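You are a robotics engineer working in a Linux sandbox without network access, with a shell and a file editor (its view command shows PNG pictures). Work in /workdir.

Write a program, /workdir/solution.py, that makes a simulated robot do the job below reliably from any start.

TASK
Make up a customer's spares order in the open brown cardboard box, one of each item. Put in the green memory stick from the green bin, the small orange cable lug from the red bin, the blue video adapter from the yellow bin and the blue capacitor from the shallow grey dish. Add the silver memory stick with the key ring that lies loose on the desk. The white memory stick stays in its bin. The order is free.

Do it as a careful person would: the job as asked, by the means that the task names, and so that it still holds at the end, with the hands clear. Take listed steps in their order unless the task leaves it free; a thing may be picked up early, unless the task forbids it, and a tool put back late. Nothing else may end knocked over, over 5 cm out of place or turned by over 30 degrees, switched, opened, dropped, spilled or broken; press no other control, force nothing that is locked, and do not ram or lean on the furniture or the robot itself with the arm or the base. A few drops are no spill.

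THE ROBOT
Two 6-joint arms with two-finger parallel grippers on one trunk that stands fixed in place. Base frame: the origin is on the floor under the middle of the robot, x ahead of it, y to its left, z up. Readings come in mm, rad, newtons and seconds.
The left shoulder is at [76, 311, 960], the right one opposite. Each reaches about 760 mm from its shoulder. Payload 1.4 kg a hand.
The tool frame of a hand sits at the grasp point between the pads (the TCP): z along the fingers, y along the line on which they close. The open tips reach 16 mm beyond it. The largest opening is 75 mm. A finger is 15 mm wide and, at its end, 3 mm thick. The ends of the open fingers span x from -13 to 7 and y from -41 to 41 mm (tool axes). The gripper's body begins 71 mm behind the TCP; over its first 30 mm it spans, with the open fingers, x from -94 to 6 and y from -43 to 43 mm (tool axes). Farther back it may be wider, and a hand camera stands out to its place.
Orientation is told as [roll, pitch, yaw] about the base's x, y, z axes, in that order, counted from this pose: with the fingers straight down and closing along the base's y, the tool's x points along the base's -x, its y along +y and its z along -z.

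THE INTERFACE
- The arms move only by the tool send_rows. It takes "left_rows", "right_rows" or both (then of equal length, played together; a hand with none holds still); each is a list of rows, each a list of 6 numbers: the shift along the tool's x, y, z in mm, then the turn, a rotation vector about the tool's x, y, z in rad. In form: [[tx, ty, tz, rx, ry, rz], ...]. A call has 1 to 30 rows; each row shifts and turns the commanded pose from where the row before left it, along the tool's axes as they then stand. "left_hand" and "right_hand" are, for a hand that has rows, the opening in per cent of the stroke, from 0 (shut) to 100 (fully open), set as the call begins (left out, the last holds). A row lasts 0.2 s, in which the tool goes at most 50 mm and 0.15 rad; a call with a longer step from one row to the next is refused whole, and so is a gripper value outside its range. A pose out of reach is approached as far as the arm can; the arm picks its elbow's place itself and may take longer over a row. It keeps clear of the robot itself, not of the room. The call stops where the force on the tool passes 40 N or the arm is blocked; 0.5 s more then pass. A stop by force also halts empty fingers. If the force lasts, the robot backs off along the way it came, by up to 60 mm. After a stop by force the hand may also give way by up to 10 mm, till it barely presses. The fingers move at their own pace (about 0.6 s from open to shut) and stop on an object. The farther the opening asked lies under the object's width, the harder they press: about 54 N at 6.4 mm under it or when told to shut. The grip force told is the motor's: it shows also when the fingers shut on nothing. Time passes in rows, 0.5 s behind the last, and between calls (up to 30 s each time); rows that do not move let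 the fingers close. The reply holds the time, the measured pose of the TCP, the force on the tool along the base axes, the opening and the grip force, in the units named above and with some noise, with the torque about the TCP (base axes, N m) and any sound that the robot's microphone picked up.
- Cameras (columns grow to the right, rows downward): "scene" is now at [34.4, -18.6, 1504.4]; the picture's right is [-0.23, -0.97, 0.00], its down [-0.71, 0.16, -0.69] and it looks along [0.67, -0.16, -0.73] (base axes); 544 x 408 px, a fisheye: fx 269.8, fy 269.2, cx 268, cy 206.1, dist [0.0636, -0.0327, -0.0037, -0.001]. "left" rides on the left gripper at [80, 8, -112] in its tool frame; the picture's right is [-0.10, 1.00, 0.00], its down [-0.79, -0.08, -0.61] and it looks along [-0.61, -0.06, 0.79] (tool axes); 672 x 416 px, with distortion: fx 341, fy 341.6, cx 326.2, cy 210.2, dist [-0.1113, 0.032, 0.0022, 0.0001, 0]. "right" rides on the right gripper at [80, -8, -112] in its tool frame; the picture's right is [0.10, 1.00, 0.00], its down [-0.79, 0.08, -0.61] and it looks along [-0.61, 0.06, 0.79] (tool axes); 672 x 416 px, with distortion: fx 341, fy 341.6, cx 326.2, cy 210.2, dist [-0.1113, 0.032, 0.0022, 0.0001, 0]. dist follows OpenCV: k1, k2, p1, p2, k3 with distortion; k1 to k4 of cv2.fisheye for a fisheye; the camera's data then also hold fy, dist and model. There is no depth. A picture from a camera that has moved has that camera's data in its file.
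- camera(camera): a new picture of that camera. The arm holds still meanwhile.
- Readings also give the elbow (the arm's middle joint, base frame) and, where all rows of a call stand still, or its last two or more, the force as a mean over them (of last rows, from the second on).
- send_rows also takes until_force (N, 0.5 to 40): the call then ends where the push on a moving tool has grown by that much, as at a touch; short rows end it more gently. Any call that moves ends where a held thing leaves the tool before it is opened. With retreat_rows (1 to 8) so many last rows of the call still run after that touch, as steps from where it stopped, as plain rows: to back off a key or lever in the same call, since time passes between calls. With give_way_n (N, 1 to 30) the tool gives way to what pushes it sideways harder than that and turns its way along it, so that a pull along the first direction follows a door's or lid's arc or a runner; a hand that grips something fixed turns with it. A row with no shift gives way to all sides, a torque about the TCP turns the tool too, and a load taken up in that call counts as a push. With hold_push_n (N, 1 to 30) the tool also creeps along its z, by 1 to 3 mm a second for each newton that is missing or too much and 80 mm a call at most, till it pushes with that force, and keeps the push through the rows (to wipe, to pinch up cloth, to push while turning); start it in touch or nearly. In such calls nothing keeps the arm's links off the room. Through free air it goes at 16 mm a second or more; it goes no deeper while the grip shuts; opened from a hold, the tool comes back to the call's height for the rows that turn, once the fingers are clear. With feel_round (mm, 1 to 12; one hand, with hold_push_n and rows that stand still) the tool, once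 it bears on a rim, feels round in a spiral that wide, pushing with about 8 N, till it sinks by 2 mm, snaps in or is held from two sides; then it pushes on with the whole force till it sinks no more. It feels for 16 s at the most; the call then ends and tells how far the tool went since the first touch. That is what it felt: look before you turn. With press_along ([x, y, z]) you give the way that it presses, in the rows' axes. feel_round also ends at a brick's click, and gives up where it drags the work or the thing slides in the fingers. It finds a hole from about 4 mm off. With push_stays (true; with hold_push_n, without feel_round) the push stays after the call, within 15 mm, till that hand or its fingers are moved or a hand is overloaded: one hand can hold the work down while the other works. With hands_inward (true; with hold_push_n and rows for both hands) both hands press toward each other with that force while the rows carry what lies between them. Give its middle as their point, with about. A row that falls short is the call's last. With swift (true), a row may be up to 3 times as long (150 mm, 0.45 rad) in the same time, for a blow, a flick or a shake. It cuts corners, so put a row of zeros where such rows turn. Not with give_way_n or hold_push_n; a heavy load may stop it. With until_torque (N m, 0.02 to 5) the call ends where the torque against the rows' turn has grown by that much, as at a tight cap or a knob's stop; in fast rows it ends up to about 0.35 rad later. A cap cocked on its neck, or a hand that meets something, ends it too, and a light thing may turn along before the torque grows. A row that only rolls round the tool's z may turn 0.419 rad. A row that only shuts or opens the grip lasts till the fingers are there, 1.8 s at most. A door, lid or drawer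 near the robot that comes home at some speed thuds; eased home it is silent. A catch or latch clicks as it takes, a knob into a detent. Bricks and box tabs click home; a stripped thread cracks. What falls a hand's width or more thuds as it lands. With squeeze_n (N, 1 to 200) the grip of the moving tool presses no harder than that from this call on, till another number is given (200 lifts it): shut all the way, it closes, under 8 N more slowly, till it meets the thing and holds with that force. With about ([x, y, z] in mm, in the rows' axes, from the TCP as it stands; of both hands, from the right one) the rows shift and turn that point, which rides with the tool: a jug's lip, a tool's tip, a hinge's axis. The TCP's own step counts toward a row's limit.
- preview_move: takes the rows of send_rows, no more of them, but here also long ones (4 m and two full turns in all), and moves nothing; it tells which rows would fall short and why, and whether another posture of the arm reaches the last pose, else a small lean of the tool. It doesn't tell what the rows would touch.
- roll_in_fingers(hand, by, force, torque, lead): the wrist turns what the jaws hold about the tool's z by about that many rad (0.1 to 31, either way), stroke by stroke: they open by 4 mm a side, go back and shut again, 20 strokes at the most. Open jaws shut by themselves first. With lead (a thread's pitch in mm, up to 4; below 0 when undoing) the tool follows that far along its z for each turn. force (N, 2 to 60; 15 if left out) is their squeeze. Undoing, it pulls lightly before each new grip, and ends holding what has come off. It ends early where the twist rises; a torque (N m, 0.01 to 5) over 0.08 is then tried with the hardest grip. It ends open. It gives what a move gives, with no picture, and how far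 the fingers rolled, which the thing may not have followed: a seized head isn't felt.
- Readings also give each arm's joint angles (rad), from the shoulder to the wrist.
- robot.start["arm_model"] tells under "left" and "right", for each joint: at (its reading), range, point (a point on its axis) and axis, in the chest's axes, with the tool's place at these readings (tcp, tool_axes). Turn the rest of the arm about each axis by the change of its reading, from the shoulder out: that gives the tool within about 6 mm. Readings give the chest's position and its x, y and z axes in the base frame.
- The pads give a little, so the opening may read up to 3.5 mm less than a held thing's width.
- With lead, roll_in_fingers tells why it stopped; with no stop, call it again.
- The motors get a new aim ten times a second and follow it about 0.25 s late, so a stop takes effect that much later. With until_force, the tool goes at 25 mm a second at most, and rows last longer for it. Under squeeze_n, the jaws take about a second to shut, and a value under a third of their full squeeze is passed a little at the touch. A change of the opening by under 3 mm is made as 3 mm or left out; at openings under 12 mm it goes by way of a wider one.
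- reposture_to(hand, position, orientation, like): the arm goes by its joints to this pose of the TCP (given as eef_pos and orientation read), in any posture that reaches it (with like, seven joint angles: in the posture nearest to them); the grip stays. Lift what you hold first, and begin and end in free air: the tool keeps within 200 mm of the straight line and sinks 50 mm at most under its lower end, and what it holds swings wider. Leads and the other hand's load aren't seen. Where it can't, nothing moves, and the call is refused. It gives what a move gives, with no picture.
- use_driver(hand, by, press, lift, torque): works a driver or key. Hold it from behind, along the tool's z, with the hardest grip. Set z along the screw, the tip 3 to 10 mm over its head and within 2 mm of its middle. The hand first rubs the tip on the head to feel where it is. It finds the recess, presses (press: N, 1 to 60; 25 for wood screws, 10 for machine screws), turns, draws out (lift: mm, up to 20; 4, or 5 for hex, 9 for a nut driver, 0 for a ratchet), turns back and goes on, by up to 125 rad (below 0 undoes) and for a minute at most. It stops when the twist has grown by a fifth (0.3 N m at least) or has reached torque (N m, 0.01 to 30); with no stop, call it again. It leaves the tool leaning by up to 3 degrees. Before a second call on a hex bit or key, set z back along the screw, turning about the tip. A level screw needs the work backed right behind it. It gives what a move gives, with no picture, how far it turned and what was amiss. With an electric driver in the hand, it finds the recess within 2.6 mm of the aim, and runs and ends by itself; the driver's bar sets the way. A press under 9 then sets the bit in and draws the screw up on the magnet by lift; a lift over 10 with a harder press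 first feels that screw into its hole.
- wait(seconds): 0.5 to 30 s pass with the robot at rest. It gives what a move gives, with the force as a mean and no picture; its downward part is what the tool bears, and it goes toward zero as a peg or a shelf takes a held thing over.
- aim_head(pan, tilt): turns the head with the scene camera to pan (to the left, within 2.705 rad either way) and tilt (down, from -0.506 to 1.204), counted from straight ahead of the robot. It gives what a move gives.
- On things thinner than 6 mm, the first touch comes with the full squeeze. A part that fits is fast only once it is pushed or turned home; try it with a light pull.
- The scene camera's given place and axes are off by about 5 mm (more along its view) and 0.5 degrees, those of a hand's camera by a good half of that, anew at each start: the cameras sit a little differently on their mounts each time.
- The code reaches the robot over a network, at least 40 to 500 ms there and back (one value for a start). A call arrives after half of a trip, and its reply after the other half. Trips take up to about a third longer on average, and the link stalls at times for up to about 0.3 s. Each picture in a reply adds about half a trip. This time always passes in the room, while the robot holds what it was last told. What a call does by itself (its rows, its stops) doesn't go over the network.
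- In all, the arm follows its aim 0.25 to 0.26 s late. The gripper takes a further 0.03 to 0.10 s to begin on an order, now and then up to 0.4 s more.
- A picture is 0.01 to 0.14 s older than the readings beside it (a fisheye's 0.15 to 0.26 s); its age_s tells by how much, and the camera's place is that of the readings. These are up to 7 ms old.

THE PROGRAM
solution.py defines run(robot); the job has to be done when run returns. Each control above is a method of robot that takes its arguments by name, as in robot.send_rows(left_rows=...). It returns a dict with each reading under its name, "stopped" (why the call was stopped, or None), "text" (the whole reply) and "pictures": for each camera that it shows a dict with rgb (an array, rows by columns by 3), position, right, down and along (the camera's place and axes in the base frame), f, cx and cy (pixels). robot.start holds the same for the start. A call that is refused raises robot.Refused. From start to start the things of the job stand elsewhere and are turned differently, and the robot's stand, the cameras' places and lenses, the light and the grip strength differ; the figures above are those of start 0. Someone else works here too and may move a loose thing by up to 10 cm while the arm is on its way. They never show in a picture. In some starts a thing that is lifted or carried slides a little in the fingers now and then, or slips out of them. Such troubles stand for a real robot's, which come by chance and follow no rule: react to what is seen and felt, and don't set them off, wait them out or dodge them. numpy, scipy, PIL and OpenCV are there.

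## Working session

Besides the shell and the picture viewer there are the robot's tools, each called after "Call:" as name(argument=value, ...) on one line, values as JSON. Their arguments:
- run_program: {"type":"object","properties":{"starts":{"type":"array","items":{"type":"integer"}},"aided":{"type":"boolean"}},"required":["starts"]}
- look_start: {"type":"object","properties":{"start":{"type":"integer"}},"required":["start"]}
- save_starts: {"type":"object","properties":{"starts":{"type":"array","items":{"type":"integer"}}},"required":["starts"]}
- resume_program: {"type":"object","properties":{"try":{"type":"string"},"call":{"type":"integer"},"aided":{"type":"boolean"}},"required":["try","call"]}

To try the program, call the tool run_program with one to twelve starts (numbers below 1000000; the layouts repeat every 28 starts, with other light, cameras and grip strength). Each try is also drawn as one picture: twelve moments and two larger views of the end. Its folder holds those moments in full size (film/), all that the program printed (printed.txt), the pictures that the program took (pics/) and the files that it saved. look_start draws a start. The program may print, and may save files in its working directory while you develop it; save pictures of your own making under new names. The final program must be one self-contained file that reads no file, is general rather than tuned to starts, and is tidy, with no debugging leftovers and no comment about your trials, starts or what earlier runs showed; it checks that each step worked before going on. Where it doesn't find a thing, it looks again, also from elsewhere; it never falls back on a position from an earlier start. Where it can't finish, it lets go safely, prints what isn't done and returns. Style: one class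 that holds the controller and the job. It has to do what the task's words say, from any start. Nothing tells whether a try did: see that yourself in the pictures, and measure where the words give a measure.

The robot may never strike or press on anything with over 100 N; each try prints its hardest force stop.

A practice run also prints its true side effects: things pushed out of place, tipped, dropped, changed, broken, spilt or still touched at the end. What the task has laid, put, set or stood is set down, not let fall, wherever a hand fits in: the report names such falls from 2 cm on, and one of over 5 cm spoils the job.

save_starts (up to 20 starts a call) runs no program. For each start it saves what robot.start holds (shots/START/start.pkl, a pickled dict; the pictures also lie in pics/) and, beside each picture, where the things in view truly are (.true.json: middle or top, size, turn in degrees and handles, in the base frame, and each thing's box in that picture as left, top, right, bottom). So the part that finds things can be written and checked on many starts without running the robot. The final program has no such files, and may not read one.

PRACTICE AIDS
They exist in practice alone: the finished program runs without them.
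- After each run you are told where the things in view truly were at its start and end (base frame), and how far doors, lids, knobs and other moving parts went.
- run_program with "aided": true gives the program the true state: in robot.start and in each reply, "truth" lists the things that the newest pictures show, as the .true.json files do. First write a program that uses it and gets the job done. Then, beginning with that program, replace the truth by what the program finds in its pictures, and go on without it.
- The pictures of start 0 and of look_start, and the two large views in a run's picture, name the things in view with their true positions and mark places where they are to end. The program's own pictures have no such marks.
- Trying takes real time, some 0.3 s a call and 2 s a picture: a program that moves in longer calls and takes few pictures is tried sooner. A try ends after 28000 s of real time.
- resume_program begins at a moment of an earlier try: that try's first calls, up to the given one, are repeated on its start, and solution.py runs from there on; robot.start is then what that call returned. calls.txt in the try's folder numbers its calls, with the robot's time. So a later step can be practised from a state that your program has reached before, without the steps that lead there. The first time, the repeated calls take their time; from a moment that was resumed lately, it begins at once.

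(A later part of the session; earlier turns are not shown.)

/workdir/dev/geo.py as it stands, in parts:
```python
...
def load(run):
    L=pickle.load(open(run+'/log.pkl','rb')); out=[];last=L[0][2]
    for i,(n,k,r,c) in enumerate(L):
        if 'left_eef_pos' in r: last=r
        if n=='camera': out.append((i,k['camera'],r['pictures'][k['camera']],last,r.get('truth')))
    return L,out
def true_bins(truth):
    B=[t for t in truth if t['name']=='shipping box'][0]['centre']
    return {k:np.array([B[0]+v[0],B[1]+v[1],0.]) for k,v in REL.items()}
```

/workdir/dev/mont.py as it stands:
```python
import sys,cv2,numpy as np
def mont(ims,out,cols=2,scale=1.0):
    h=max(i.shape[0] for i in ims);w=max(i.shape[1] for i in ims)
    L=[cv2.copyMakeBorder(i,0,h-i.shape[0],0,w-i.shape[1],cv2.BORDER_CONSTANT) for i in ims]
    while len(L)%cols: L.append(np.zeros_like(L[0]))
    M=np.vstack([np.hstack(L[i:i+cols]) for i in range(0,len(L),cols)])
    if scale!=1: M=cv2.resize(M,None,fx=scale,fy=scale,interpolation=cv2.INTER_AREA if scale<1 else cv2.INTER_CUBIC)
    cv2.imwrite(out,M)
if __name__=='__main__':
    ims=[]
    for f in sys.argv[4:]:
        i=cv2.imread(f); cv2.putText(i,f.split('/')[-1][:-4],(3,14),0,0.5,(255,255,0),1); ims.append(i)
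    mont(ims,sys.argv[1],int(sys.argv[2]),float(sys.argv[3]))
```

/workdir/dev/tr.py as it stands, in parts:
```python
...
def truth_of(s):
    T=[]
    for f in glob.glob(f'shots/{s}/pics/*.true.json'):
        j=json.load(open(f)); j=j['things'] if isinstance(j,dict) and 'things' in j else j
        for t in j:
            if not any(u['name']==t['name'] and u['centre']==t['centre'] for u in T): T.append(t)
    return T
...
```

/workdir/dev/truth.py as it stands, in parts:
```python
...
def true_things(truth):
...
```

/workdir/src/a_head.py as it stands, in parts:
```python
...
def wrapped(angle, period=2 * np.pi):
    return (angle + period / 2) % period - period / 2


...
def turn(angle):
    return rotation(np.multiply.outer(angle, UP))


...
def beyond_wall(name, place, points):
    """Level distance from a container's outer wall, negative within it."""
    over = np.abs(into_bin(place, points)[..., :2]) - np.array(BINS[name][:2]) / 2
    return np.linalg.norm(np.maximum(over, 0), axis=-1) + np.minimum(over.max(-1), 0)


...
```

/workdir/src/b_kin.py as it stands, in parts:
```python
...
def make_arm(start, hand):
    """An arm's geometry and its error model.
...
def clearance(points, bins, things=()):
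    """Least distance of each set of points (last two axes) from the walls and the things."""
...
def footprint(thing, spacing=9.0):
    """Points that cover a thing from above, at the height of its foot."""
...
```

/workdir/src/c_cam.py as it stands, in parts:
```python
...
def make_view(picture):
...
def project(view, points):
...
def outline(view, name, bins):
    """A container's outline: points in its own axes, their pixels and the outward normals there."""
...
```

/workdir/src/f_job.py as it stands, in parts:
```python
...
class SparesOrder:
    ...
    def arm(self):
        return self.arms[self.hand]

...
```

```bash
cd /workdir; cat dev/wrap.py dev/truth.py dev/t13.py dev/calls.py dev/pics.py; ls runs; ls shots
```

```text
# ---- development harness
import pickle, time, traceback
LOG = []
class Proxy:
    def __init__(s, robot):
        s.r, s.start, s.Refused, s.truth, s.n = robot, robot.start, robot.Refused, {}, 0
        LOG.append(('start', {}, robot.start)); s.t = 0
    def __getattr__(s, name):
        def call(**k):
            r = getattr(s.r, name)(**k); s.n += 1
            s.t = r.get('time', s.t)
            if 'truth' in r: merge_truth(s.truth, r['truth'])
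            LOG.append((name, k, r if name == 'camera' else {a: b for a, b in r.items() if a != 'pictures'})); return r
        return call
def run(robot):
    global find_thing, best_fit, plan_release
    P = Proxy(robot); out = open('notes.txt', 'w'); t0 = time.process_time()
    np.set_printoptions(precision=1, suppress=True, linewidth=220)
    def say(*a): print(P.n, 't%.0f' % P.t, *a, file=out, flush=True)
    def to_mine(thing, bins):
        B = [t for t in P.truth.values() if t['name'] in TRUE_NAMES.values() and [k for k, v in TRUE_NAMES.items() if v == t['name']][0] in bins]
        if not B: return thing
        t = min(B, key=lambda t: np.linalg.norm(np.array(t['centre']) - thing['at']))
        k = [k for k, v in TRUE_NAMES.items() if v == t['name']][0]
        a = wrapped(np.radians(t['yaw']), np.pi)
        return dict(thing, at=from_bin(bins[k], into_bin([*t['centre'][:2], a], thing['at'])), angle=thing['angle'] - a + bins[k][2])
    real_find, real_fit, real_release, last = find_thing, best_fit, plan_release, {}
    def find_thing(view, name, near, reach, bins, *a, **k):
        f = real_find(view, name, near, reach, bins, *a, **k); t = true_things(P.truth).get(name); t = t and to_mine(t, bins)
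        say('spot', name, 'r%d' % reach, *(('L%.2f' % f['likeness'], f['at'], int(np.degrees(f['angle'])), bin_at(bins, f['at']), f.get('cord side', ''), 'LYING' if f['size'] != THINGS[name][1] else '') if f else ['none']),
            *(('err', f['at'] - t['at'], int(np.degrees(wrapped(f['angle'] - t['angle'], np.pi)))) if t and f else ()))
        LOG.append(('note', 'spot', (name, near, reach, f)))
        return f
    def best_fit(*a):
        f = real_fit(*a)
        if 'fit' not in last or f['count'] > last['fit']['count'] + 8: last['fit'] = f
        return f
    def brief(m):
        return m and (m['position'], 'tilt %.0f' % np.degrees(np.arccos(-m['axes'][2, 2])), {k: round(float(np.degrees(v) if k == 'skew' else v), 1) for k, v in m.items() if k in ('skew', 'gap', 'score', 'room')}, m['stroke'][-1][0] if 'stroke' in m else '')
    def plan_release(*a, **k):
        m = real_release(*a, **k)
        if not k: say('plan release', brief(m))
        return m
    class Job(SparesOrder):
        def learn(s, view, *a):
            last.clear()
            try:
                view = super().learn(view, *a); return view
            finally:
                f = last['fit']; LOG.append(('note', 'fit', (s.hand, {'view': {k: view[k] for k in ('eye', 'axes')}, 'bins': dict(s.bins), 'count': f['count'], 'matched': f['matched']}, dict(s.bins), {h: s.arms[h]['tips'] for h in HANDS})))
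                say('fit', s.hand, f['count'], '%.2f' % f['share'], f['change'][:3], np.degrees(f['change'][3:6]), 'tips', s.arm['tips'], {k: v for k, v in f['matched'].items() if v[1] > 15 and v[0] < .6 * v[1]})
        def survey(s):
            super().survey(); say('survey', s.bins)
        def plan_pick(s, thing):
            h, m = super().plan_pick(thing); say('plan', thing['name'], h, brief(m))
            if 'stroke' in m: print(P.n, 'drag', thing['name'])
            return h, m
        def attempt(s, step, *a):
            ok = super().attempt(step, *a)
            if not ok: say('SETBACK', s.setback); print(P.n, str(s.setback)[:110])
            return ok
        def set_gap(s, gap):
            super().set_gap(gap); say('   gap', gap, s.gap())
        def go(s, position, axes, *a, **k):
            n = P.n; super().go(position, axes, *a, **k); p, R = s.pose()
            say('   go', P.n - n, 'z%.0f' % position[2], p - position, np.degrees(rotation_vector(R @ axes.T)), 'lag', s.read_pose()[0] - s.aims[s.hand][0], s.reading[s.hand + '_force'], s.gap())
        def touch_down(s, position, axes):
            r = super().touch_down(position, axes); p, R = s.pose()
            say('   touch', p - position, 'lag', s.read_pose()[0] - s.aims[s.hand][0], s.reading[s.hand + '_force']); return r
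    try: Job(P).run()
    except Exception: traceback.print_exc(file=out); print(traceback.format_exc()[-600:])
    finally:
        print('calls', P.n, 'time %.0f' % P.t, 'cpu %.0f' % (time.process_time() - t0))
        pickle.dump(LOG, open('log.pkl', 'wb'))
TRUE_NAMES = {'box':'shipping box','green':'passed bin','red':'failed bin','yellow':'untested bin','dish':'parts dish'}
def merge_truth(known, truth):
    for t in truth:
        if t['name'] == 'shipping box' and 'white home' not in known: known['white home'] = {'name': 'home', 'centre': np.array(t['centre'][:2]) + [-30, 277]}
    sticks = [t for t in truth if t['name'] == 'memory stick']
    for t in truth:
        if 'yaw' in t and t['name'] != 'memory stick': known[t['name']] = t
    if 'white home' in known:
        home = known['white']['centre'][:2] if 'white' in known else known['white home']['centre']
        sticks.sort(key=lambda t: np.linalg.norm(np.array(t['centre'][:2]) - home))
        if len(sticks) == 2: known['white'], known['green'] = sticks
        elif sticks: known['white' if np.linalg.norm(np.array(sticks[0]['centre'][:2]) - home) < 15 else 'green'] = sticks[0]
    return known
def true_things(truth):
    known = truth if isinstance(truth, dict) else merge_truth({}, truth)
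    out={}
    for name,key,a,off in (('key stick','keyring memory stick',90,(34,12)),('adapter','video adapter',90,(0,0)),('capacitor','capacitor',0,(0,0)),('lug','cable lug',0,(0,0)),('green stick','green',-90,(0,0)),('white stick','white',-90,(0,0))):
        if key in known:
            t=known[key]; angle=np.radians(t['yaw']+a)
            at=np.array([t['centre'][0],t['centre'][1],t['foot_top_z'][0]],float)+turn(angle)@[off[0],off[1],0]
            out[name]={'name':name,'at':at,'angle':angle,'size':THINGS[name][1],'cord side':-1}
    return out
import sys,time,pickle,glob
exec(''.join(open(f).read() for f in sorted(glob.glob('src/[a-e]*.py'))+['dev/truth.py']))
import geo,tr
np.set_printoptions(precision=0,suppress=True,linewidth=200)
for s in map(int,sys.argv[1:]):
    st=pickle.load(open(f'shots/{s}/start.pkl','rb')); T=tr.truth_of(s); bins=geo.true_bins(T); things=true_things(T)
    for n,rel,a in(('adapter',(-40,-167),np.pi/2),('capacitor',(-40,-285),0.),('lug',(150,190),0.),('green stick',(-30,197),np.pi/2),('white stick',(-30,277),np.pi/2)):
        things[n]={'name':n,'at':np.r_[bins['box'][:2]+rel,764],'angle':a,'size':THINGS[n][1]}
    txt='%2d %s'%(s,bins['box'][:2]); t=time.time()
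    for name in ORDER:
        arm=make_arm(st,'left' if name in('lug','green stick') else 'right')
        others=[v for k,v in things.items() if k!=name]
        seat=np.r_[bins['box'][:2],764]+ORDER[name]
        for k in range(4):
            g=plan_grasp(arm,things[name],bins,others,seat)
            if g is not None: break
            r=plan_drag(arm,things[name],bins,others)
            txt+=' DRAG %s %s'%(r['info'] if r else ('-','-'))
            if r is None: break
            things[name]=dict(things[name],at=things[name]['at']+r['info'][0])
        if g is None: txt+=' NO GRASP '+name; continue
        load=load_of(g); r=plan_release(arm,load,bins,others,seat)
        txt+=' |%s t%.0f s%.0f r%.0f'%(name[:3],np.degrees(g['tilt']),np.degrees(g['skew']),g['room'])
        if r is None: txt+=' NO RELEASE'; continue
        things[name]=released(load,r['position'],r['axes'])
        txt+='>t%.0f r%.0f %s'%(np.degrees(r['tilt']),r['room'],things[name]['at'][:2]-bins['box'][:2])
    print(txt.replace('. ',' ').replace('.]',']'),'%.0fs'%(time.time()-t),flush=True)
import sys,pickle,numpy as np
np.set_printoptions(precision=1,suppress=True,linewidth=200)
L=pickle.load(open(f'runs/{sys.argv[1]}/log.pkl','rb')); a,b=int(sys.argv[2]),int(sys.argv[3]); n=0
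for e in L[1:]:
    if e[0]=='note': continue
    n+=1
    if a<=n<=b:
        k,r=e[1],e[2]; h='left' if 'left_rows' in k or k.get('camera')=='left' else 'right' if 'right_rows' in k or k.get('camera')=='right' else h if n>a else 'right'
        T={t['name']:t for t in r.get('truth',[])}; t=T.get(sys.argv[4]) if len(sys.argv)>4 else None
        print(n,e[0],h,len(k.get(h+'_rows',[])),k.get(h+'_hand',''),'t%.1f'%r.get('time',0),r.get(h+'_eef_pos'),r.get(h+'_force'),r.get(h+'_finger_gap'),r.get('stopped'),t and (t['centre'],t['yaw']), r['text'] if r.get('stopped') else '')
import sys,pickle,numpy as np,cv2
from mont import mont
L=pickle.load(open(f'runs/{sys.argv[1]}/log.pkl','rb')); want=list(map(int,sys.argv[2:])); n=0; ims=[]
for e in L[1:]:
    if e[0]=='note': continue
    n+=1
    if e[0]=='camera' and n in want:
        im=np.ascontiguousarray(np.uint8(e[2]['pictures'][e[1]['camera']]['rgb'])[...,::-1]); cv2.putText(im,str(n),(3,14),0,.5,(255,255,0),1); ims.append(im)
mont(ims,'view/m.png',2 if len(ims)<=4 else 3,1 if len(ims)<=4 else .7)
002_start1
004_start0
005_start1
005_start15
005_start20
005_start22
005_start5
005_start7
006_start7
007_start7
008_start1
008_start15
008_start20
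008_start5
009_start20
010_start20
011_start20
012_start20
013_start1
013_start7
014_start10
014_start12
014_start15
014_start20
014_start21
014_start5
0
1
10
11
12
13
14
15
16
17
18
19
2
20
21
22
23
24
25
26
27
3
4
5
6
7
8
9
```

```bash
cd /workdir; cat dev/geo.py dev/tr.py | head -60; grep -n "fit\|SETBACK\|survey" runs/014_start20/notes.txt | head -30; grep -n "def plan_rake\|def plan_drag" -A40 dev/old_f_job.py | head -80
```

```text
import numpy as np, cv2, pickle, glob
from scipy.spatial.transform import Rotation as Rot
DESK=760.
SIZES={'box':(240,190,70),'green':(170,200,50),'red':(170,200,50),'yellow':(160,116,40),'dish':(130,90,12)}
TRUE={'box':'shipping box','green':'passed bin','red':'failed bin','yellow':'untested bin','dish':'parts dish'}
REL={'box':(0,0),'green':(-30,210),'red':(150,220),'yellow':(-40,-170),'dish':(-40,-285)}
def view(pic):
    A=np.array([pic['right'],pic['down'],pic['along']],float).T
    u,_,vt=np.linalg.svd(A)
    K=np.array([[pic['f'],0,pic['cx']],[0,pic.get('fy',pic['f']),pic['cy']],[0,0,1]])
    return dict(p=np.array(pic['position'],float),R=u@vt,K=K,dist=np.array(pic['dist'],float),fish=pic['model']=='fisheye',rgb=np.asarray(pic['rgb']))
def project(v,P):
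    c=(np.asarray(P,float)-v['p'])@v['R']; d=v['dist']
    z=np.maximum(c[...,2],1e-3); x=c[...,0]/z; y=c[...,1]/z; r2=x*x+y*y
    if v['fish']:
        r=np.sqrt(r2)+1e-12; t=np.arctan(r); t2=t*t
        s=t*(1+t2*(d[0]+t2*(d[1]+t2*(d[2]+t2*d[3]))))/r; x,y=x*s,y*s
    else:
        q=np.minimum(r2,2.5); s=1+q*(d[0]+q*(d[1]+q*d[4]))
        x,y=x*s+2*d[2]*x*y+d[3]*(r2+2*x*x),y*s+d[2]*(r2+2*y*y)+2*d[3]*x*y
    K=v['K']; return np.stack([K[0,0]*x+K[0,2],K[1,1]*y+K[1,2]],-1)
def rays(v,uv):
    uv=np.asarray(uv,float).reshape(-1,1,2)
    n=cv2.fisheye.undistortPoints(uv,v['K'],v['dist']) if v['fish'] else cv2.undistortPointsIter(uv,v['K'],v['dist'],None,None,(3,30,1e-6))
    n=n.reshape(-1,2); return np.c_[n,np.ones(len(n))]@v['R'].T
def on_plane(v,uv,z):
    r=rays(v,uv); return v['p']+r*((z-v['p'][2])/r[:,2])[:,None]
def load(run):
    L=pickle.load(open(run+'/log.pkl','rb')); out=[];last=L[0][2]
    for i,(n,k,r,c) in enumerate(L):
        if 'left_eef_pos' in r: last=r
        if n=='camera': out.append((i,k['camera'],r['pictures'][k['camera']],last,r.get('truth')))
    return L,out
def true_bins(truth):
    B=[t for t in truth if t['name']=='shipping box'][0]['centre']
    return {k:np.array([B[0]+v[0],B[1]+v[1],0.]) for k,v in REL.items()}
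import glob,json,pickle,numpy as np
def truth_of(s):
    T=[]
    for f in glob.glob(f'shots/{s}/pics/*.true.json'):
        j=json.load(open(f)); j=j['things'] if isinstance(j,dict) and 'things' in j else j
        for t in j:
            if not any(u['name']==t['name'] and u['centre']==t['centre'] for u in T): T.append(t)
    return T
if __name__=='__main__':
    for t in truth_of(1): print(t)
    for s in range(28):
        T={t['name']:t for t in truth_of(s)}; k=T.get('keyring memory stick')
        print(s,T['shipping box']['centre'],k and (k['centre'],k['yaw']))
2:4 t6 survey {'box': array([524.6,  80.3,  -0. ]), 'green': array([496.3, 292.6,  -0. ]), 'red': array([681.8, 302.3,  -0. ]), 'yellow': array([483.4, -94. ,  -0. ]), 'dish': array([ 484.6, -207.2,   -0. ])}
3:6 t11 fit right 291 0.98 [5.3 6.4 1.4] [ 0.9 -6.5  2.5] tips [ 2.  -2.5 -2.5] {}
4:8 t15 fit right 128 0.74 [ 1.2 -1.6 -1.1] [ 0.1 -0.  -0.2] tips [ 2.  -2.8 -3. ] {}
5:10 t22 fit right 125 0.82 [-3.7  0.5 -1. ] [-0.5 -0.5  0.3] tips [ 2.  -2.8 -3. ] {}
6:12 t26 fit right 134 0.96 [-2.7 -1.5 -0.8] [ 0.2 -0.2  0.3] tips [ 2.  -2.8 -3. ] {}
9:14 t33 fit right 30 0.97 [-1.8 -0.7 -0.1] [-0.1  0.1 -0.1] tips [ 2.  -2.8 -3. ] {}
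12:17 t38 fit right 0 0.00 [0. 0. 0.] [0. 0. 0.] tips [ 2.  -2.8 -3. ] {}
15:21 t43 fit right 0 0.00 [0. 0. 0.] [0. 0. 0.] tips [ 2.  -2.8 -3. ] {}
20:30 t63 fit right 83 0.89 [-1.6 -2.5 -0.1] [ 0.4 -0.3 -0.3] tips [ 2.  -2.8 -3. ] {}
22:32 t66 fit right 1 0.01 [-0.  0. -0.] [ 0. -0. -0.] tips [ 2.  -2.8 -3. ] {'box': (0, 54), 'red': (0, 43), 'yellow': (1, 38)}
23:32 t66 SETBACK a container isn't where it was
26:37 t74 survey {'box': array([524.5,  80.3,  -0. ]), 'green': array([496.4, 292.6,  -0. ]), 'red': array([681.8, 302.1,  -0. ]), 'yellow': array([483.4, -93.9,  -0. ]), 'dish': array([ 484.4, -207.1,   -0. ])}
27:39 t80 fit right 123 0.91 [0.1 1.3 0. ] [-0.3 -0.2  0. ] tips [ 2.  -2.8 -3. ] {}
30:41 t88 fit right 34 0.65 [ 0.8 -1.4  0.8] [-0.1  0.   0.1] tips [ 2.  -2.8 -3. ] {'dish': (17, 29)}
33:44 t92 fit right 12 0.67 [ 0.6 -0.1 -0.9] [0.2 0.  0.2] tips [ 2.  -2.8 -3. ] {}
36:46 t95 fit right 0 0.00 [0. 0. 0.] [0. 0. 0.] tips [ 2.  -2.8 -3. ] {}
41:53 t112 fit right 109 0.92 [-1.6  2.6 -1.5] [ 0.3 -0.   0.2] tips [ 2.  -2.8 -3. ] {}
44:55 t120 fit right 6 0.55 [-0.3  0.1  0.1] [-0.   0.1 -0. ] tips [ 2.  -2.8 -3. ] {}
47:57 t123 fit right 3 0.75 [ 0.1 -0.  -0. ] [ 0. -0.  0.] tips [ 2.  -2.8 -3. ] {}
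50:62 t130 fit right 0 0.00 [0. 0. 0.] [0. 0. 0.] tips [ 2.  -2.8 -3. ] {}
55:70 t148 fit right 146 0.94 [2.1 0.8 1.4] [-0.1 -0.3  0. ] tips [ 2.  -2.8 -3. ] {}
58:72 t156 fit right 8 0.67 [ 0.2  0.1 -0.1] [ 0.1 -0.1  0.1] tips [ 2.  -2.8 -3. ] {}
61:74 t159 fit right 0 0.00 [0. 0. 0.] [0. 0. 0.] tips [ 2.  -2.8 -3. ] {}
64:76 t162 fit right 0 0.00 [0. 0. 0.] [0. 0. 0.] tips [ 2.  -2.8 -3. ] {}
69:85 t181 fit right 143 0.97 [-0.3 -0.4  0.2] [-0.  0. -0.] tips [ 2.  -2.8 -3. ] {}
71:87 t184 fit right 125 0.95 [-1.  -1.7 -0.3] [-0.2 -0.2 -0.2] tips [ 2.  -2.8 -3. ] {}
74:89 t192 fit right 5 0.56 [ 1.4  0.  -0.3] [ 0.1 -0.4  0.2] tips [ 2.  -2.8 -3. ] {}
77:91 t194 fit right 0 0.00 [0. 0. 0.] [0. 0. 0.] tips [ 2.  -2.8 -3. ] {}
80:95 t199 fit right 0 0.00 [0. 0. 0.] [0. 0. 0.] tips [ 2.  -2.8 -3. ] {}
85:102 t215 fit right 140 0.93 [0.3 0.6 0.3] [0.2 0.1 0.2] tips [ 2.  -2.8 -3. ] {}
```

```bash
cd /workdir; cat > dev/lay.py <<'E'
import sys,time,pickle,glob
exec(''.join(open(f).read() for f in sorted(glob.glob('src/[a-e]*.py'))+['dev/truth.py']))
import geo,tr
np.set_printoptions(precision=0,suppress=True,linewidth=200)
for s in range(28):
    T=tr.truth_of(s); bins=geo.true_bins(T); th=true_things(T)
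    k=th.get('key stick'); st=pickle.load(open(f'shots/{s}/start.pkl','rb')); arm=make_arm(st,'right')
    print(s,bins['box'][:2],k and (k['at'],int(np.degrees(wrapped(k['angle']))),int(np.linalg.norm((k['at']-arm['points'][0])[:2])), int(clearance(footprint(k),bins))), arm['points'][0], {n:int(beyond_wall(n,bins[n],k['at'])) for n in bins})
E
python3 dev/lay.py
```

```text
0 [520.  80.] (array([ 656., -240.,  760.]), 13, 599, 25) [  60. -300.  919.] {'box': 225, 'green': 437, 'red': 439, 'yellow': 133, 'dish': 111}
1 [470.  80.] (array([ 683., -118.,  760.]), 114, 649, 25) [  60. -300.  919.] {'box': 138, 'green': 346, 'red': 317, 'yellow': 173, 'dish': 192}
2 [420. 130.] (array([693., -74., 760.]), -47, 672, 25) [  60. -300.  919.] {'box': 187, 'green': 381, 'red': 325, 'yellow': 232, 'dish': 250}
3 [470. 130.] (array([ 606., -163.,  760.]), 31, 563, 25) [  60. -300.  919.] {'box': 198, 'green': 410, 'red': 412, 'yellow': 116, 'dish': 111}
4 [470.  30.] (array([ 663., -181.,  760.]), -15, 614, 25) [  60. -300.  919.] {'box': 137, 'green': 349, 'red': 331, 'yellow': 152, 'dish': 170}
5 [470. 130.] (array([666., -26., 760.]), -162, 665, 25) [  60. -300.  919.] {'box': 97, 'green': 301, 'red': 275, 'yellow': 156, 'dish': 190}
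6 [420.  80.] (array([656., -83., 760.]), -94, 634, 25) [  60. -300.  919.] {'box': 133, 'green': 327, 'red': 282, 'yellow': 195, 'dish': 224}
7 [420.  80.] (array([ 634., -128.,  760.]), -6, 599, 25) [  60. -300.  919.] {'box': 146, 'green': 355, 'red': 327, 'yellow': 174, 'dish': 191}
8 [420.  80.] (array([616., -65., 760.]), -93, 604, 25) [  60. -300.  919.] {'box': 90, 'green': 291, 'red': 264, 'yellow': 156, 'dish': 195}
9 [470.  30.] (array([ 682., -123.,  760.]), 6, 647, 25) [  60. -300.  919.] {'box': 108, 'green': 306, 'red': 272, 'yellow': 172, 'dish': 206}
10 [470. 130.] (array([699., -36., 760.]), 161, 691, 25) [  60. -300.  919.] {'box': 130, 'green': 326, 'red': 286, 'yellow': 188, 'dish': 216}
11 [420.  80.] (array([ 604., -115.,  760.]), 149, 574, 25) [  60. -300.  919.] {'box': 118, 'green': 330, 'red': 314, 'yellow': 143, 'dish': 164}
12 [470.  30.] (array([ 704., -202.,  760.]), 104, 651, 25) [  60. -300.  919.] {'box': 178, 'green': 385, 'red': 351, 'yellow': 194, 'dish': 209}
13 [470. 130.] (array([ 691., -146.,  760.]), 72, 650, 25) [  60. -300.  919.] {'box': 207, 'green': 420, 'red': 395, 'yellow': 187, 'dish': 196}
14 [420.  80.] (array([ 578., -244.,  760.]), 24, 521, 25) [  60. -300.  919.] {'box': 232, 'green': 446, 'red': 444, 'yellow': 152, 'dish': 133}
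15 [520. 130.] (array([ 692., -127.,  760.]), -34, 655, 25) [  60. -300.  919.] {'box': 170, 'green': 385, 'red': 377, 'yellow': 135, 'dish': 146}
16 [470.  30.] (array([ 545., -185.,  760.]), 106, 498, 22) [  60. -300.  919.] {'box': 119, 'green': 325, 'red': 334, 'yellow': 35, 'dish': 56}
17 [420. 130.] (array([ 568., -112.,  760.]), 124, 541, 25) [  60. -300.  919.] {'box': 149, 'green': 363, 'red': 361, 'yellow': 108, 'dish': 123}
18 [470. 130.] (array([ 662., -115.,  760.]), 166, 629, 25) [  60. -300.  919.] {'box': 166, 'green': 380, 'red': 365, 'yellow': 153, 'dish': 167}
19 [420.  80.] (array([651., -86., 760.]), 58, 628, 25) [  60. -300.  919.] {'box': 131, 'green': 327, 'red': 285, 'yellow': 191, 'dish': 219}
20 [520.  80.] (array([ 715., -131.,  760.]), 137, 676, 25) [  60. -300.  919.] {'box': 137, 'green': 349, 'red': 330, 'yellow': 154, 'dish': 172}
21 [470. 130.] (array([707., -63., 760.]), -54, 688, 25) [  60. -300.  919.] {'box': 152, 'green': 353, 'red': 313, 'yellow': 196, 'dish': 216}
22 [470.  30.] (array([ 699., -214.,  760.]), 2, 644, 25) [  60. -300.  919.] {'box': 184, 'green': 394, 'red': 363, 'yellow': 189, 'dish': 203}
23 [470.  80.] (array([658., -36., 760.]), -163, 653, 25) [  60. -300.  919.] {'box': 70, 'green': 261, 'red': 235, 'yellow': 147, 'dish': 204}
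24 [420.  80.] (array([ 669., -100.,  760.]), 173, 640, 25) [  60. -300.  919.] {'box': 154, 'green': 349, 'red': 300, 'yellow': 208, 'dish': 231}
25 [470. 130.] (array([595., -68., 760.]), 139, 583, 25) [  60. -300.  919.] {'box': 102, 'green': 315, 'red': 317, 'yellow': 85, 'dish': 108}
26 [470. 130.] (array([674., -53., 760.]), -9, 661, 25) [  60. -300.  919.] {'box': 121, 'green': 328, 'red': 303, 'yellow': 163, 'dish': 187}
27 [470.  30.] (array([625., -62., 760.]), 148, 612, 13) [  60. -300.  919.] {'box': 34, 'green': 225, 'red': 212, 'yellow': 116, 'dish': 196}
```

```bash
cd /workdir; python3 - <<'E'
import pickle,numpy as np
st=pickle.load(open('shots/10/start.pkl','rb'))
m=st['arm_model']['right']
for k in ('at','range','point','axis'): print(k,np.round(m[k],2).tolist())
print(m['tcp'])
E
awk '$1>=284 && $1<=322' runs/014_start20/notes.txt | cut -c1-190; python3 dev/calls.py 014_start20 290 302 | cut -c1-200
```

```text
at [0.78, 0.33, 0.0, 1.28, 1.54, 1.58, 0.77]
range [[-2.58, 3.02], [-1.54, 2.06], [0.0, 0.0], [0.03, 3.05], [-1.54, 1.54], [0.03, 3.11], [-2.06, 2.06]]
point [[60.0, -300.0, -40.9], [74.2, -286.0, 0.0], [74.2, -286.0, 0.0], [134.7, -226.5, 250.0], [310.9, -53.1, 300.3], [338.6, -25.9, 225.9], [310.4, -54.1, 191.0]]
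axis [[0.0, 0.0, 1.0], [-0.7, 0.71, 0.0], [0.0, 0.0, 0.0], [-0.7, 0.71, 0.0], [-0.7, 0.71, 0.0], [-0.71, -0.7, 0.01], [-0.0, -0.01, -1.0]]
[266.2, -55.9, 60.1]
284 t547 fit right 120 0.88 [-0.   1.3  0.7] [ 0.5 -0.2 -0.2] tips [ 2.  -2.8 -3. ] {}
284 t547 spot key stick r150 L1.05 [ 714.4 -131.6  760. ] 138 None -1  err [-2.9 -1.   0. ] 1
284 t547 plan key stick right (array([ 709.4, -130.1,  780.4]), 'tilt 45', {'gap': 0.0}, array([-106.1, -106.1,    0. ]))
286 t556 fit right 17 0.57 [-2.6  0.2 -1. ] [0.1 0.2 0. ] tips [ 2.  -2.8 -3. ] {}
286 t556 spot key stick r15 L1.07 [ 713.4 -134.6  760. ] 135 None -1  err [-4.2 -3.2  0. ] -1
288 t560    go 2 z835 [ 4.  -0.   6.7] [ 0.2 -0.7 -0.1] lag [1.5 0.6 4.5] [-5.1, -1.4, 1.2] 0.0
289 t560 fit right 0 0.00 [0. 0. 0.] [0. 0. 0.] tips [ 2.  -2.8 -3. ] {}
289 t560 spot key stick r15 L1.06 [ 717.3 -133.7  760. ] 135 None -1  err [-0.3 -2.3  0. ] -1
292 t565    go 3 z796 [ 0.5 -0.7 -3.9] [-0.2  0.2 -0.2] lag [ 0.7 -2.5 -3.3] [2.5, -0.5, -1.7] 0.0
293 t565 fit right 0 0.00 [0. 0. 0.] [0. 0. 0.] tips [ 2.  -2.8 -3. ] {}
293 t565 spot key stick r15 L0.71 [ 721.9 -129.1  760. ] 135 None -1  err [4.3 2.3 0. ] 0
296 t572 SETBACK the right arm stopped: stopped in row 3 (right hand): the arm was blocked; the commanded pose is now the measured one
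298 t576 SETBACK the right arm stopped: stopped in row 4 (right hand): the arm was blocked (hand on something outside); the commanded pose is now the measured one
300 t580 SETBACK the right arm stopped: stopped in row 3 (right hand): the arm was blocked; the commanded pose is now the measured one
301 t581    go 1 z883 [3.8 1.8 2.8] [ 0.1 -1.  -0.1] lag [4.2 2.2 3. ] [8.4, 1.7, -1.3] 0.0
303 t585 fit right 123 0.94 [-0.1  0.4  1.1] [0.1 0.1 0.1] tips [ 2.  -2.8 -3. ] {}
303 t585 spot key stick r150 L1.05 [ 714.9 -132.6  760. ] 137 None -1  err [-2.6  0.3  0. ] 0
303 t585 plan key stick right (array([ 709.6, -127.4,  780.4]), 'tilt 45', {'gap': 0.0}, array([-106.1, -106.1,    0. ]))
305 t594 fit right 33 0.66 [-0.  -1.9  0.2] [-0.1 -0.   0.4] tips [ 2.  -2.8 -3. ] {'dish': (13, 27)}
305 t594 spot key stick r15 L1.07 [ 715.3 -133.1  760. ] 135 None -1  err [-3.  -0.7  0. ] -1
307 t599    go 2 z835 [ 1.5 -1.1  3.1] [ 0.5 -0.6 -0.4] lag [ 1.6  1.4 10.8] [-5.5, -1.8, 1.6] 0.0
308 t599 fit right 11 0.61 [ 0.9 -0.5 -1.4] [ 0.1 -0.1  0.1] tips [ 2.  -2.8 -3. ] {}
308 t599 spot key stick r15 L1.06 [ 717.4 -134.   760. ] 135 None -1  err [-0.9 -1.7  0. ] -1
310 t602    go 2 z796 [2.4 0.1 2. ] [-0.2  0.1  0.2] lag [10.   3.5 19.3] [-0.7, 0.5, 2.1] 0.0
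311 t602 fit right 0 0.00 [0. 0. 0.] [0. 0. 0.] tips [ 2.  -2.8 -3. ] {}
311 t602 spot key stick r15 L0.83 [ 721.5 -134.   760. ] 136 None -1  err [ 3.2 -1.7  0. ] 0
313 t606    touch [ 4.   0.9 -2. ] lag [11.8  4.7 24.4] [-2.6, -0.8, 3.5]
315 t612    go 1 z804 [-12.2 -10.4 -17.3] [-0.9  3.3 -0.7] lag [7.3 2.2 2.8] [5.2, 0.4, -3.4] 0.0
316 t614    go 1 z883 [-0.6 -3.1  2. ] [-0.7 -0.   0.1] lag [ 6.4 -0.1  4.5] [3.8, -0.3, -1.8] 0.0
318 t619 fit right 38 0.49 [1.8 0.4 1.1] [ 0.2 -0.2 -0.5] tips [ 2.  -2.8 -3. ] {'box': (9, 35), 'red': (5, 17)}
318 t619 spot key stick r150 L1.04 [ 649.  -197.6  760. ] 133 None -1  err [-20.6  -2.9   0. ] -1
318 t619 plan key stick right (array([ 636.8, -187.1,  776.1]), 'tilt 40', {'room': 5.8, 'score': -54.2, 'skew': 16.0, 'gap': 30.0}, '')
320 t623 fit right 8 1.00 [-0.3  0.5  0.1] [0.1 0.  0. ] tips [ 2.  -2.8 -3. ] {}
320 t623 spot key stick r15 L1.07 [ 673.4 -193.2  760. ] 135 None -1  err [3.9 1.5 0. ] 0
320 t623 spot key stick r130 L1.07 [ 673.5 -193.1  760. ] 135 None -1  err [4.  1.6 0. ] 0
320 t623 SETBACK the key stick isn't where it was
322 t627 fit right 54 0.63 [-1.9  0.6 -1.5] [-0.2  0.1  0.8] tips [ 2.  -2.8 -3. ] {'yellow': (0, 16)}
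322 t627 spot key stick r150 L1.07 [ 671.  -192.6  760. ] 135 None -1  err [1.4 2.1 0. ] 0
322 t627 plan key stick right (array([ 668.3, -189.9,  781.8]), 'tilt 35', {'gap': 0.0}, array([-106.1, -106.1,    0. ]))
290 send_rows right 5  t562.1 [712.4, -138.5, 782.2] [7.7, 1.3, 0.0] 0.0 None None 
291 send_rows right 3  t563.4 [706.3, -138.8, 773.1] [1.5, -0.6, -0.2] 0.0 None None 
292 send_rows right 3  t564.7 [710.6, -137.1, 777.9] [2.5, -0.5, -1.7] 0.0 None None 
293 camera right 0  t0.0 None None None None None 
294 send_rows right 7  t567.6 [710.6, -132.8, 734.2] [6.8, 0.5, -3.1] 0.0 None None 
295 send_rows right 3  t569.5 [719.1, -130.9, 726.0] [6.5, 1.1, -2.3] 0.0 stopped in row 3 (right hand): the arm was blocked; the commanded pose is now the measured one None time: 569.5
left_eef_pos: [275.7, 452.6, 1021.3]
left_orientation: [0.033, -0.051, -0.033]
left_force: [0.5, -0.5, -0.2]
left_ft_torque: [-0.03, 0.02, 0.03]
left_finger_gap: 75.0
left_grasp_force: 0.1
left_joint angles: [-0.527, 0.063, 0.0, 1.588, 1.429, 1.573, -0.559]
left_elbow: [92.1, 318.3, 1223.0]
right_eef_pos: [719.1, -130.9, 726.0]
right_orientation: [0.674, 0.073, -1.326]
right_force: [6.5, 1.1, -2.3]
right_ft_torque: [-0.03, 0.07, 0.0]
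right_finger_gap: 0.0
right_grasp_force: 0.2
right_joint angles: [0.161, 1.606, 0.0, 0.363, 0.503, 1.461, 1.55]
right_elbow: [339.9, -255.2, 950.9]
right joints allow a turn about the tool's z of: [0.349, 0.0]
chest position: [0.1, -0.1, 960.0]
chest axes: [[1.0, 0.0, 0.0], [0.0, 1.0, 0.0], [0.0, 0.0, 1.0]]
head pan, tilt: [0.101, 0.949]
stops so far: 1
stopped in row 3 (right hand): the arm was blocked; the commanded pose is now the measured one
296 wait right 0  t571.7 [734.0, -128.1, 748.0] [4.4, 1.1, 1.1] 0.0 None None 
297 send_rows right 4  t573.7 [733.6, -129.0, 815.4] [-18.9, -3.6, 5.1] 0.0 stopped in row 4 (right hand): the arm was blocked (hand on something outside); the commanded pose is now the measured one N
left_eef_pos: [275.7, 452.7, 1021.3]
left_orientation: [0.033, -0.051, -0.033]
left_force: [0.3, -0.4, 0.2]
left_ft_torque: [-0.01, 0.02, -0.03]
left_finger_gap: 75.0
left_grasp_force: 0.1
left_joint angles: [-0.527, 0.063, 0.0, 1.588, 1.428, 1.573, -0.559]
left_elbow: [92.1, 318.3, 1223.0]
right_eef_pos: [733.6, -129.0, 815.4]
right_orientation: [0.843, 0.072, -1.322]
right_force: [-18.9, -3.6, 5.1]
right_ft_torque: [0.03, -0.12, -0.02]
right_finger_gap: 0.0
right_grasp_force: 0.0
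right_joint angles: [0.157, 1.288, 0.0, 0.768, 0.246, 1.454, 1.562]
right_elbow: [330.0, -256.9, 1034.1]
right joints allow a turn about the tool's z of: [0.349, -0.524]
chest position: [-0.0, -0.1, 960.0]
chest axes: [[1.0, 0.0, 0.0001], [0.0, 1.0, 0.0], [-0.0001, 0.0, 1.0]]
head pan, tilt: [0.101, 0.949]
stops so far: 2
stopped in row 4 (right hand): the arm was blocked (hand on something outside); the commanded pose is now the measured one
298 wait right 0  t575.9 [729.3, -134.5, 816.8] [-20.1, -4.4, 7.6] 0.0 None None 
299 send_rows right 3  t577.8 [680.4, -143.5, 824.4] [-6.3, -1.9, -1.6] 0.0 stopped in row 3 (right hand): the arm was blocked; the commanded pose is now the measured one None time: 577.8
left_eef_pos: [275.7, 452.7, 1021.3]
left_orientation: [0.033, -0.051, -0.033]
left_force: [0.7, 0.1, 0.2]
left_ft_torque: [0.01, -0.02, -0.01]
left_finger_gap: 75.0
left_grasp_force: 0.1
left_joint angles: [-0.527, 0.063, 0.0, 1.588, 1.428, 1.573, -0.559]
left_elbow: [92.1, 318.3, 1223.0]
right_eef_pos: [680.4, -143.5, 824.4]
right_orientation: [0.775, 0.082, -1.328]
right_force: [-6.3, -1.9, -1.6]
right_ft_torque: [0.0, 0.0, -0.04]
right_finger_gap: 0.0
right_grasp_force: 0.2
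right_joint angles: [0.145, 1.023, 0.0, 1.218, 0.131, 1.445, 1.559]
right_elbow: [302.9, -264.0, 1097.9]
right joints allow a turn about the tool's z of: [0.349, -3.665]
chest position: [0.1, -0.1, 960.0]
chest axes: [[1.0, 0.0, 0.0], [0.0, 1.0, 0.0], [0.0, 0.0, 1.0]]
head pan, tilt: [0.101, 0.949]
stops so far: 3
stopped in row 3 (right hand): the arm was blocked; the commanded pose is now the measured one
300 wait right 0  t580.0 [683.8, -143.1, 829.0] [-6.6, -0.7, -0.3] 0.0 None None 
301 send_rows right 2  t581.1 [657.5, -149.8, 868.2] [8.4, 1.7, -1.3] 0.0 None None 
302 send_rows right 17 100.0 t585.4 [575.5, -172.4, 881.5] [-4.7, -1.7, -1.4] 74.8 None None 
```

```bash
cd /workdir; head -60 runs/014_start10/notes.txt | cut -c1-200
```

```text
5 t9 spot key stick r330 L0.55 [699.1 -27.2 760. ] 337 None -1  err [1.5 2.1 0. ] -3
5 t9 survey {'box': array([468.5, 139.3,   0. ]), 'green': array([437.3, 347.5,   0. ]), 'red': array([621.1, 361.8,   0. ]), 'yellow': array([428.7, -33.1,   0. ]), 'dish': array([ 430.6, -150.9,   -
7 t14 fit right 307 0.97 [-0.2  8.4  2. ] [ 4.4 -2.1 -1.8] tips [ 1.2 -2.  -1.2] {}
9 t18 fit right 179 0.88 [-0.4  1.2 -0.3] [-0.   0.4 -0.2] tips [ 1.  -2.  -0.5] {'dish': (20, 38)}
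11 t25 fit right 189 0.89 [-1.7  1.1 -0.3] [-0.2 -0.3  0.2] tips [ 1.2 -2.  -0.5] {}
13 t29 fit right 139 0.98 [-2.8 -1.3 -1.9] [-0.  -0.3  0.1] tips [ 1.2 -2.  -1.2] {}
13 t29 spot key stick r150 L1.07 [700.3 -37.3 760. ] 162 None -1  err [-1.6 -0.5  0. ] 1
13 t29 plan key stick right (array([694.1, -37.3, 778.6]), 'tilt 55', {'gap': 0.0}, array([-106.1, -106.1,    0. ]))
15 t37 fit right 10 1.00 [-0.7 -0.8 -0.1] [-0.  0.  0.] tips [ 1.2 -2.  -1.2] {}
15 t37 spot key stick r15 L1.06 [700.2 -35.9 760. ] 161 None -1  err [-1.6  0.9  0. ] 0
17 t42    go 2 z834 [1.1 0.2 5. ] [ 0.3 -0.6  0.1] lag [ 0.5 -1.2  3.9] [-4.8, -3.2, 1.8] 0.0
18 t42 fit right 0 0.00 [0. 0. 0.] [0. 0. 0.] tips [ 1.2 -2.  -1.2] {}
18 t42 spot key stick r15 L1.06 [699.3 -32.3 760. ] 161 None -1  err [-2.5  4.6  0. ] 0
19 t45    go 1 z795 [-0.1  0.6  1.2] [-0.1 -0.2 -0.1] lag [ 0.6 -0.6  4.7] [-6.1, -2.4, 1.6] 0.0
20 t45 fit right 0 0.00 [0. 0. 0.] [0. 0. 0.] tips [ 1.2 -2.  -1.2] {}
20 t45 spot key stick r15 L0.97 [695.4 -29.9 760. ] 161 None -1  err [-6.4  6.9  0. ] 0
22 t49    touch [ 1.1 -0.7 -2.2] lag [ 3.7 -0.8 10.1] [-2.1, -1.3, 2.2]
24 t56    go 1 z803 [-4.6 -3.7 -9.4] [-0.7  1.5 -0.3] lag [ 1.1  1.8 -3.7] [3.6, 1.5, -4.4] 0.0
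25 t58    go 1 z881 [ 2.7 -0.3  3.7] [ 0.3 -0.  -0. ] lag [ 4.5  1.1 -0. ] [3.1, 1.8, -3.1] 0.0
27 t62 fit right 128 0.96 [-0.1 -2.8 -0.2] [ 0.1 -0.1 -0.4] tips [ 1.2 -2.  -1.2] {}
27 t62 spot key stick r150 L1.06 [699.4 -38.1 760. ] 161 None -1  err [-0.4 -0.3  0. ] 0
27 t62 plan key stick right (array([693.2, -38.1, 778.6]), 'tilt 55', {'gap': 0.0}, array([-106.1, -106.1,    0. ]))
29 t70 fit right 10 1.00 [ 1.4 -1.5  1. ] [-0.1 -0.1  0.1] tips [ 1.2 -2.  -1.2] {}
29 t70 spot key stick r15 L1.06 [695.5 -36.7 760. ] 161 None -1  err [-4.3  1.1  0. ] 0
31 t75    go 2 z834 [0.9 0.3 2.7] [ 0.4 -0.2 -0. ] lag [ 0.5 -1.3  4.3] [-3.2, -2.0, 0.5] 0.0
32 t75 fit right 0 0.00 [0. 0. 0.] [0. 0. 0.] tips [ 1.2 -2.  -1.2] {}
32 t75 spot key stick r15 L1.06 [694.8 -33.1 760. ] 161 None -1  err [-5.   4.7  0. ] 0
33 t78    go 1 z795 [ 0.1 -0.8  2.1] [ 0.3 -0.9  0.1] lag [ 1.2 -2.1  6.3] [-6.3, -2.3, 2.6] 0.0
34 t78 fit right 0 0.00 [0. 0. 0.] [0. 0. 0.] tips [ 1.2 -2.  -1.2] {}
34 t78 spot key stick r15 L1.04 [693.4 -30.7 760. ] 161 None -1  err [-6.4  7.1  0. ] 0
37 t82    touch [ 1.6  0.4 -3.3] lag [ 3.   0.6 13.1] [1.1, -0.3, 1.8]
39 t89    go 1 z801 [ -5.7  -5.2 -11. ] [-0.7  1.6 -0.2] lag [ 1.9  1.4 -3.4] [3.4, 2.8, -3.1] 0.0
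40 t91    go 1 z881 [2.1 0.1 2.2] [-0.3  0.1 -0.1] lag [ 3.9  1.3 -1.4] [4.9, 1.7, -1.9] 0.0
42 t95 fit right 133 0.98 [-0.5 -0.2  0.7] [-0.  -0.  -0.1] tips [ 1.2 -2.  -1.2] {}
42 t95 spot key stick r150 L1.06 [697.  -39.8 760. ] 161 None -1  err [-0.7 -0.4  0. ] 0
42 t95 plan key stick right (array([690.8, -39.8, 778.6]), 'tilt 55', {'gap': 0.0}, array([-106.1, -106.1,    0. ]))
44 t103 fit right 8 0.80 [2.  0.4 0.7] [-0.  -0.1  0.1] tips [ 1.2 -2.  -1.2] {}
44 t103 spot key stick r15 L1.06 [691.9 -38.4 760. ] 161 None -1  err [-5.8  1.   0. ] 0
46 t108    go 2 z834 [-1.1  0.4  1.4] [ 0.1 -0.  -0.2] lag [-3.1 -1.2  1.2] [-4.8, -2.5, 1.6] 0.0
47 t108 fit right 0 0.00 [0. 0. 0.] [0. 0. 0.] tips [ 1.2 -2.  -1.2] {}
47 t108 spot key stick r15 L1.05 [692.4 -35.4 760. ] 161 None -1  err [-5.3  4.   0. ] 0
49 t112    go 2 z795 [0.3 0.5 1.8] [ 0.2 -0.2  0.1] lag [ 1.5 -1.1  4. ] [-2.2, -0.9, 0.8] 0.0
50 t112 fit right 0 0.00 [0. 0. 0.] [0. 0. 0.] tips [ 1.2 -2.  -1.2] {}
50 t112 spot key stick r15 L1.03 [690.3 -33.4 760. ] 161 None -1  err [-7.4  6.1  0. ] 0
53 t117    touch [ 1.5  0.9 -3.6] lag [ 4.6  1.6 14.1] [0.7, 0.6, 2.2]
55 t124    go 1 z801 [ -5.9  -5.3 -13. ] [-1.   2.  -0.5] lag [ 2.1  0.8 -3.3] [3.3, 0.8, -3.7] 0.0
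56 t126    go 1 z881 [0.5 0.2 3.4] [ 0.   0.  -0.1] lag [2.8 0.7 0.1] [4.6, 1.0, -2.1] 0.0
58 t130 fit right 133 0.97 [-0.2  0.2  0.4] [-0.1 -0.1 -0. ] tips [ 1.2 -2.  -1.2] {}
58 t130 spot key stick r150 L1.06 [694.8 -40.9 760. ] 163 None -1  err [-0.8 -0.8  0. ] 0
58 t130 plan key stick right (array([690. , -36.4, 780.4]), 'tilt 45', {'gap': 0.0}, array([-106.1, -106.1,    0. ]))
60 t140 fit right 26 0.67 [ 2.6 -0.3 -0. ] [ 0.  -0.4  0. ] tips [ 1.2 -2.  -1.2] {}
60 t140 spot key stick r15 L1.06 [695.4 -35.5 760. ] 161 None -1  err [-0.4  4.5  0. ] -1
62 t145    go 2 z835 [0.4 1.3 6. ] [ 0.3 -0.6 -0.1] lag [-1.7  1.9  7.4] [-5.1, -1.0, 0.7] 0.0
63 t145 fit right 2 1.00 [-0.  -1.   0.1] [-0. -0.  0.] tips [ 1.2 -2.  -1.2] {}
63 t145 spot key stick r15 L1.06 [697.5 -37.6 760. ] 161 None -1  err [1.6 2.4 0. ] -1
65 t149    go 2 z796 [ 1.  -0.3  1.8] [ 0.3 -0.1  0.1] lag [2.7 3.  9.9] [-2.2, -1.0, 1.3] 0.0
66 t149 fit right 0 0.00 [0. 0. 0.] [0. 0. 0.] tips [ 1.2 -2.  -1.2] {}
66 t149 spot key stick r15 L1.03 [698.9 -36.9 760. ] 161 None -1  err [3.  3.1 0. ] -1
68 t153    touch [ 1.1  0.8 -2.3] lag [ 3.5  5.1 16.1] [-6.1, -2.4, 1.7]
70 t160    go 1 z804 [-10.1 -10.  -16.6] [-1.2  3.5 -0.2] lag [ 0.4 -0.1 -5.1] [-0.4, 0.7, -0.9] 0.0
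```

```bash
cd /workdir; cat > dev/over.py <<'E'
import sys,pickle,glob
exec(''.join(open(f).read() for f in sorted(glob.glob('src/[a-e]*.py'))+['dev/truth.py']))
from mont import mont
L=pickle.load(open(f'runs/{sys.argv[1]}/log.pkl','rb')); want=list(map(int,sys.argv[2:])); n=0; ims=[]; pic=None
for e in L[1:]:
    if e[0]!='note':
        n+=1
        if e[0]=='camera': pic=e[2]['pictures'][e[1]['camera']]; im=np.ascontiguousarray(np.uint8(pic['rgb'])[...,::-1])
        continue
    if n not in want: continue
    if e[1]=='fit':
        v=dict(make_view(pic),**e[2][1]['view']); bins=e[2][2]
        for b in bins:
            for p in outline(v,b,bins)[1]: cv2.circle(im,tuple(np.int32(p)),1,(255,0,255),-1)
        cv2.putText(im,'%d age %.2f'%(n,pic.get('age_s',0)),(3,14),0,.5,(255,255,0),1); ims.append(im)
    if e[1]=='spot' and e[2][3]:
        t=e[2][3]; l,w,h=t['size']
        c=np.array([[-l,-w,2*h],[l,-w,2*h],[l,w,2*h],[-l,w,2*h]])/2@turn(t['angle']).T+t['at']
        cv2.polylines(im,[np.int32(project(v,c))],True,(0,255,255),1)
mont(ims,'view/m.png',2 if len(ims)<=4 else 3,1 if len(ims)<=4 else .7)
E
python3 dev/over.py 014_start20 30 32 318 322; python3 dev/calls.py 014_start20 28 33 | cut -c1-200;  python3 dev/calls.py 014_start20 316 318 | cut -c1-200
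```

```text
28 send_rows right 2  t58.3 [595.5, -217.0, 872.6] [6.0, -0.1, -2.2] 0.0 None None 
29 send_rows right 18 100.0 t62.7 [569.8, -242.1, 885.5] [9.6, 0.7, 2.4] 75.0 None None 
30 camera right 0  t0.0 None None None None None 
31 send_rows right 5 100.0 t65.6 [564.9, -174.4, 865.1] [-7.2, -2.5, -3.3] 75.0 None None 
32 camera right 0  t0.0 None None None None None 
33 send_rows right 1  t67.1 [561.7, -175.1, 882.1] [4.5, 0.2, -2.5] 75.0 None None 
316 send_rows right 5  t613.9 [546.6, -220.6, 865.1] [3.8, -0.3, -1.8] 0.0 None None 
317 send_rows right 20 100.0 t618.8 [573.6, -243.6, 889.9] [12.2, 1.8, 1.7] 74.9 None None 
318 camera right 0  t0.0 None None None None None 
```

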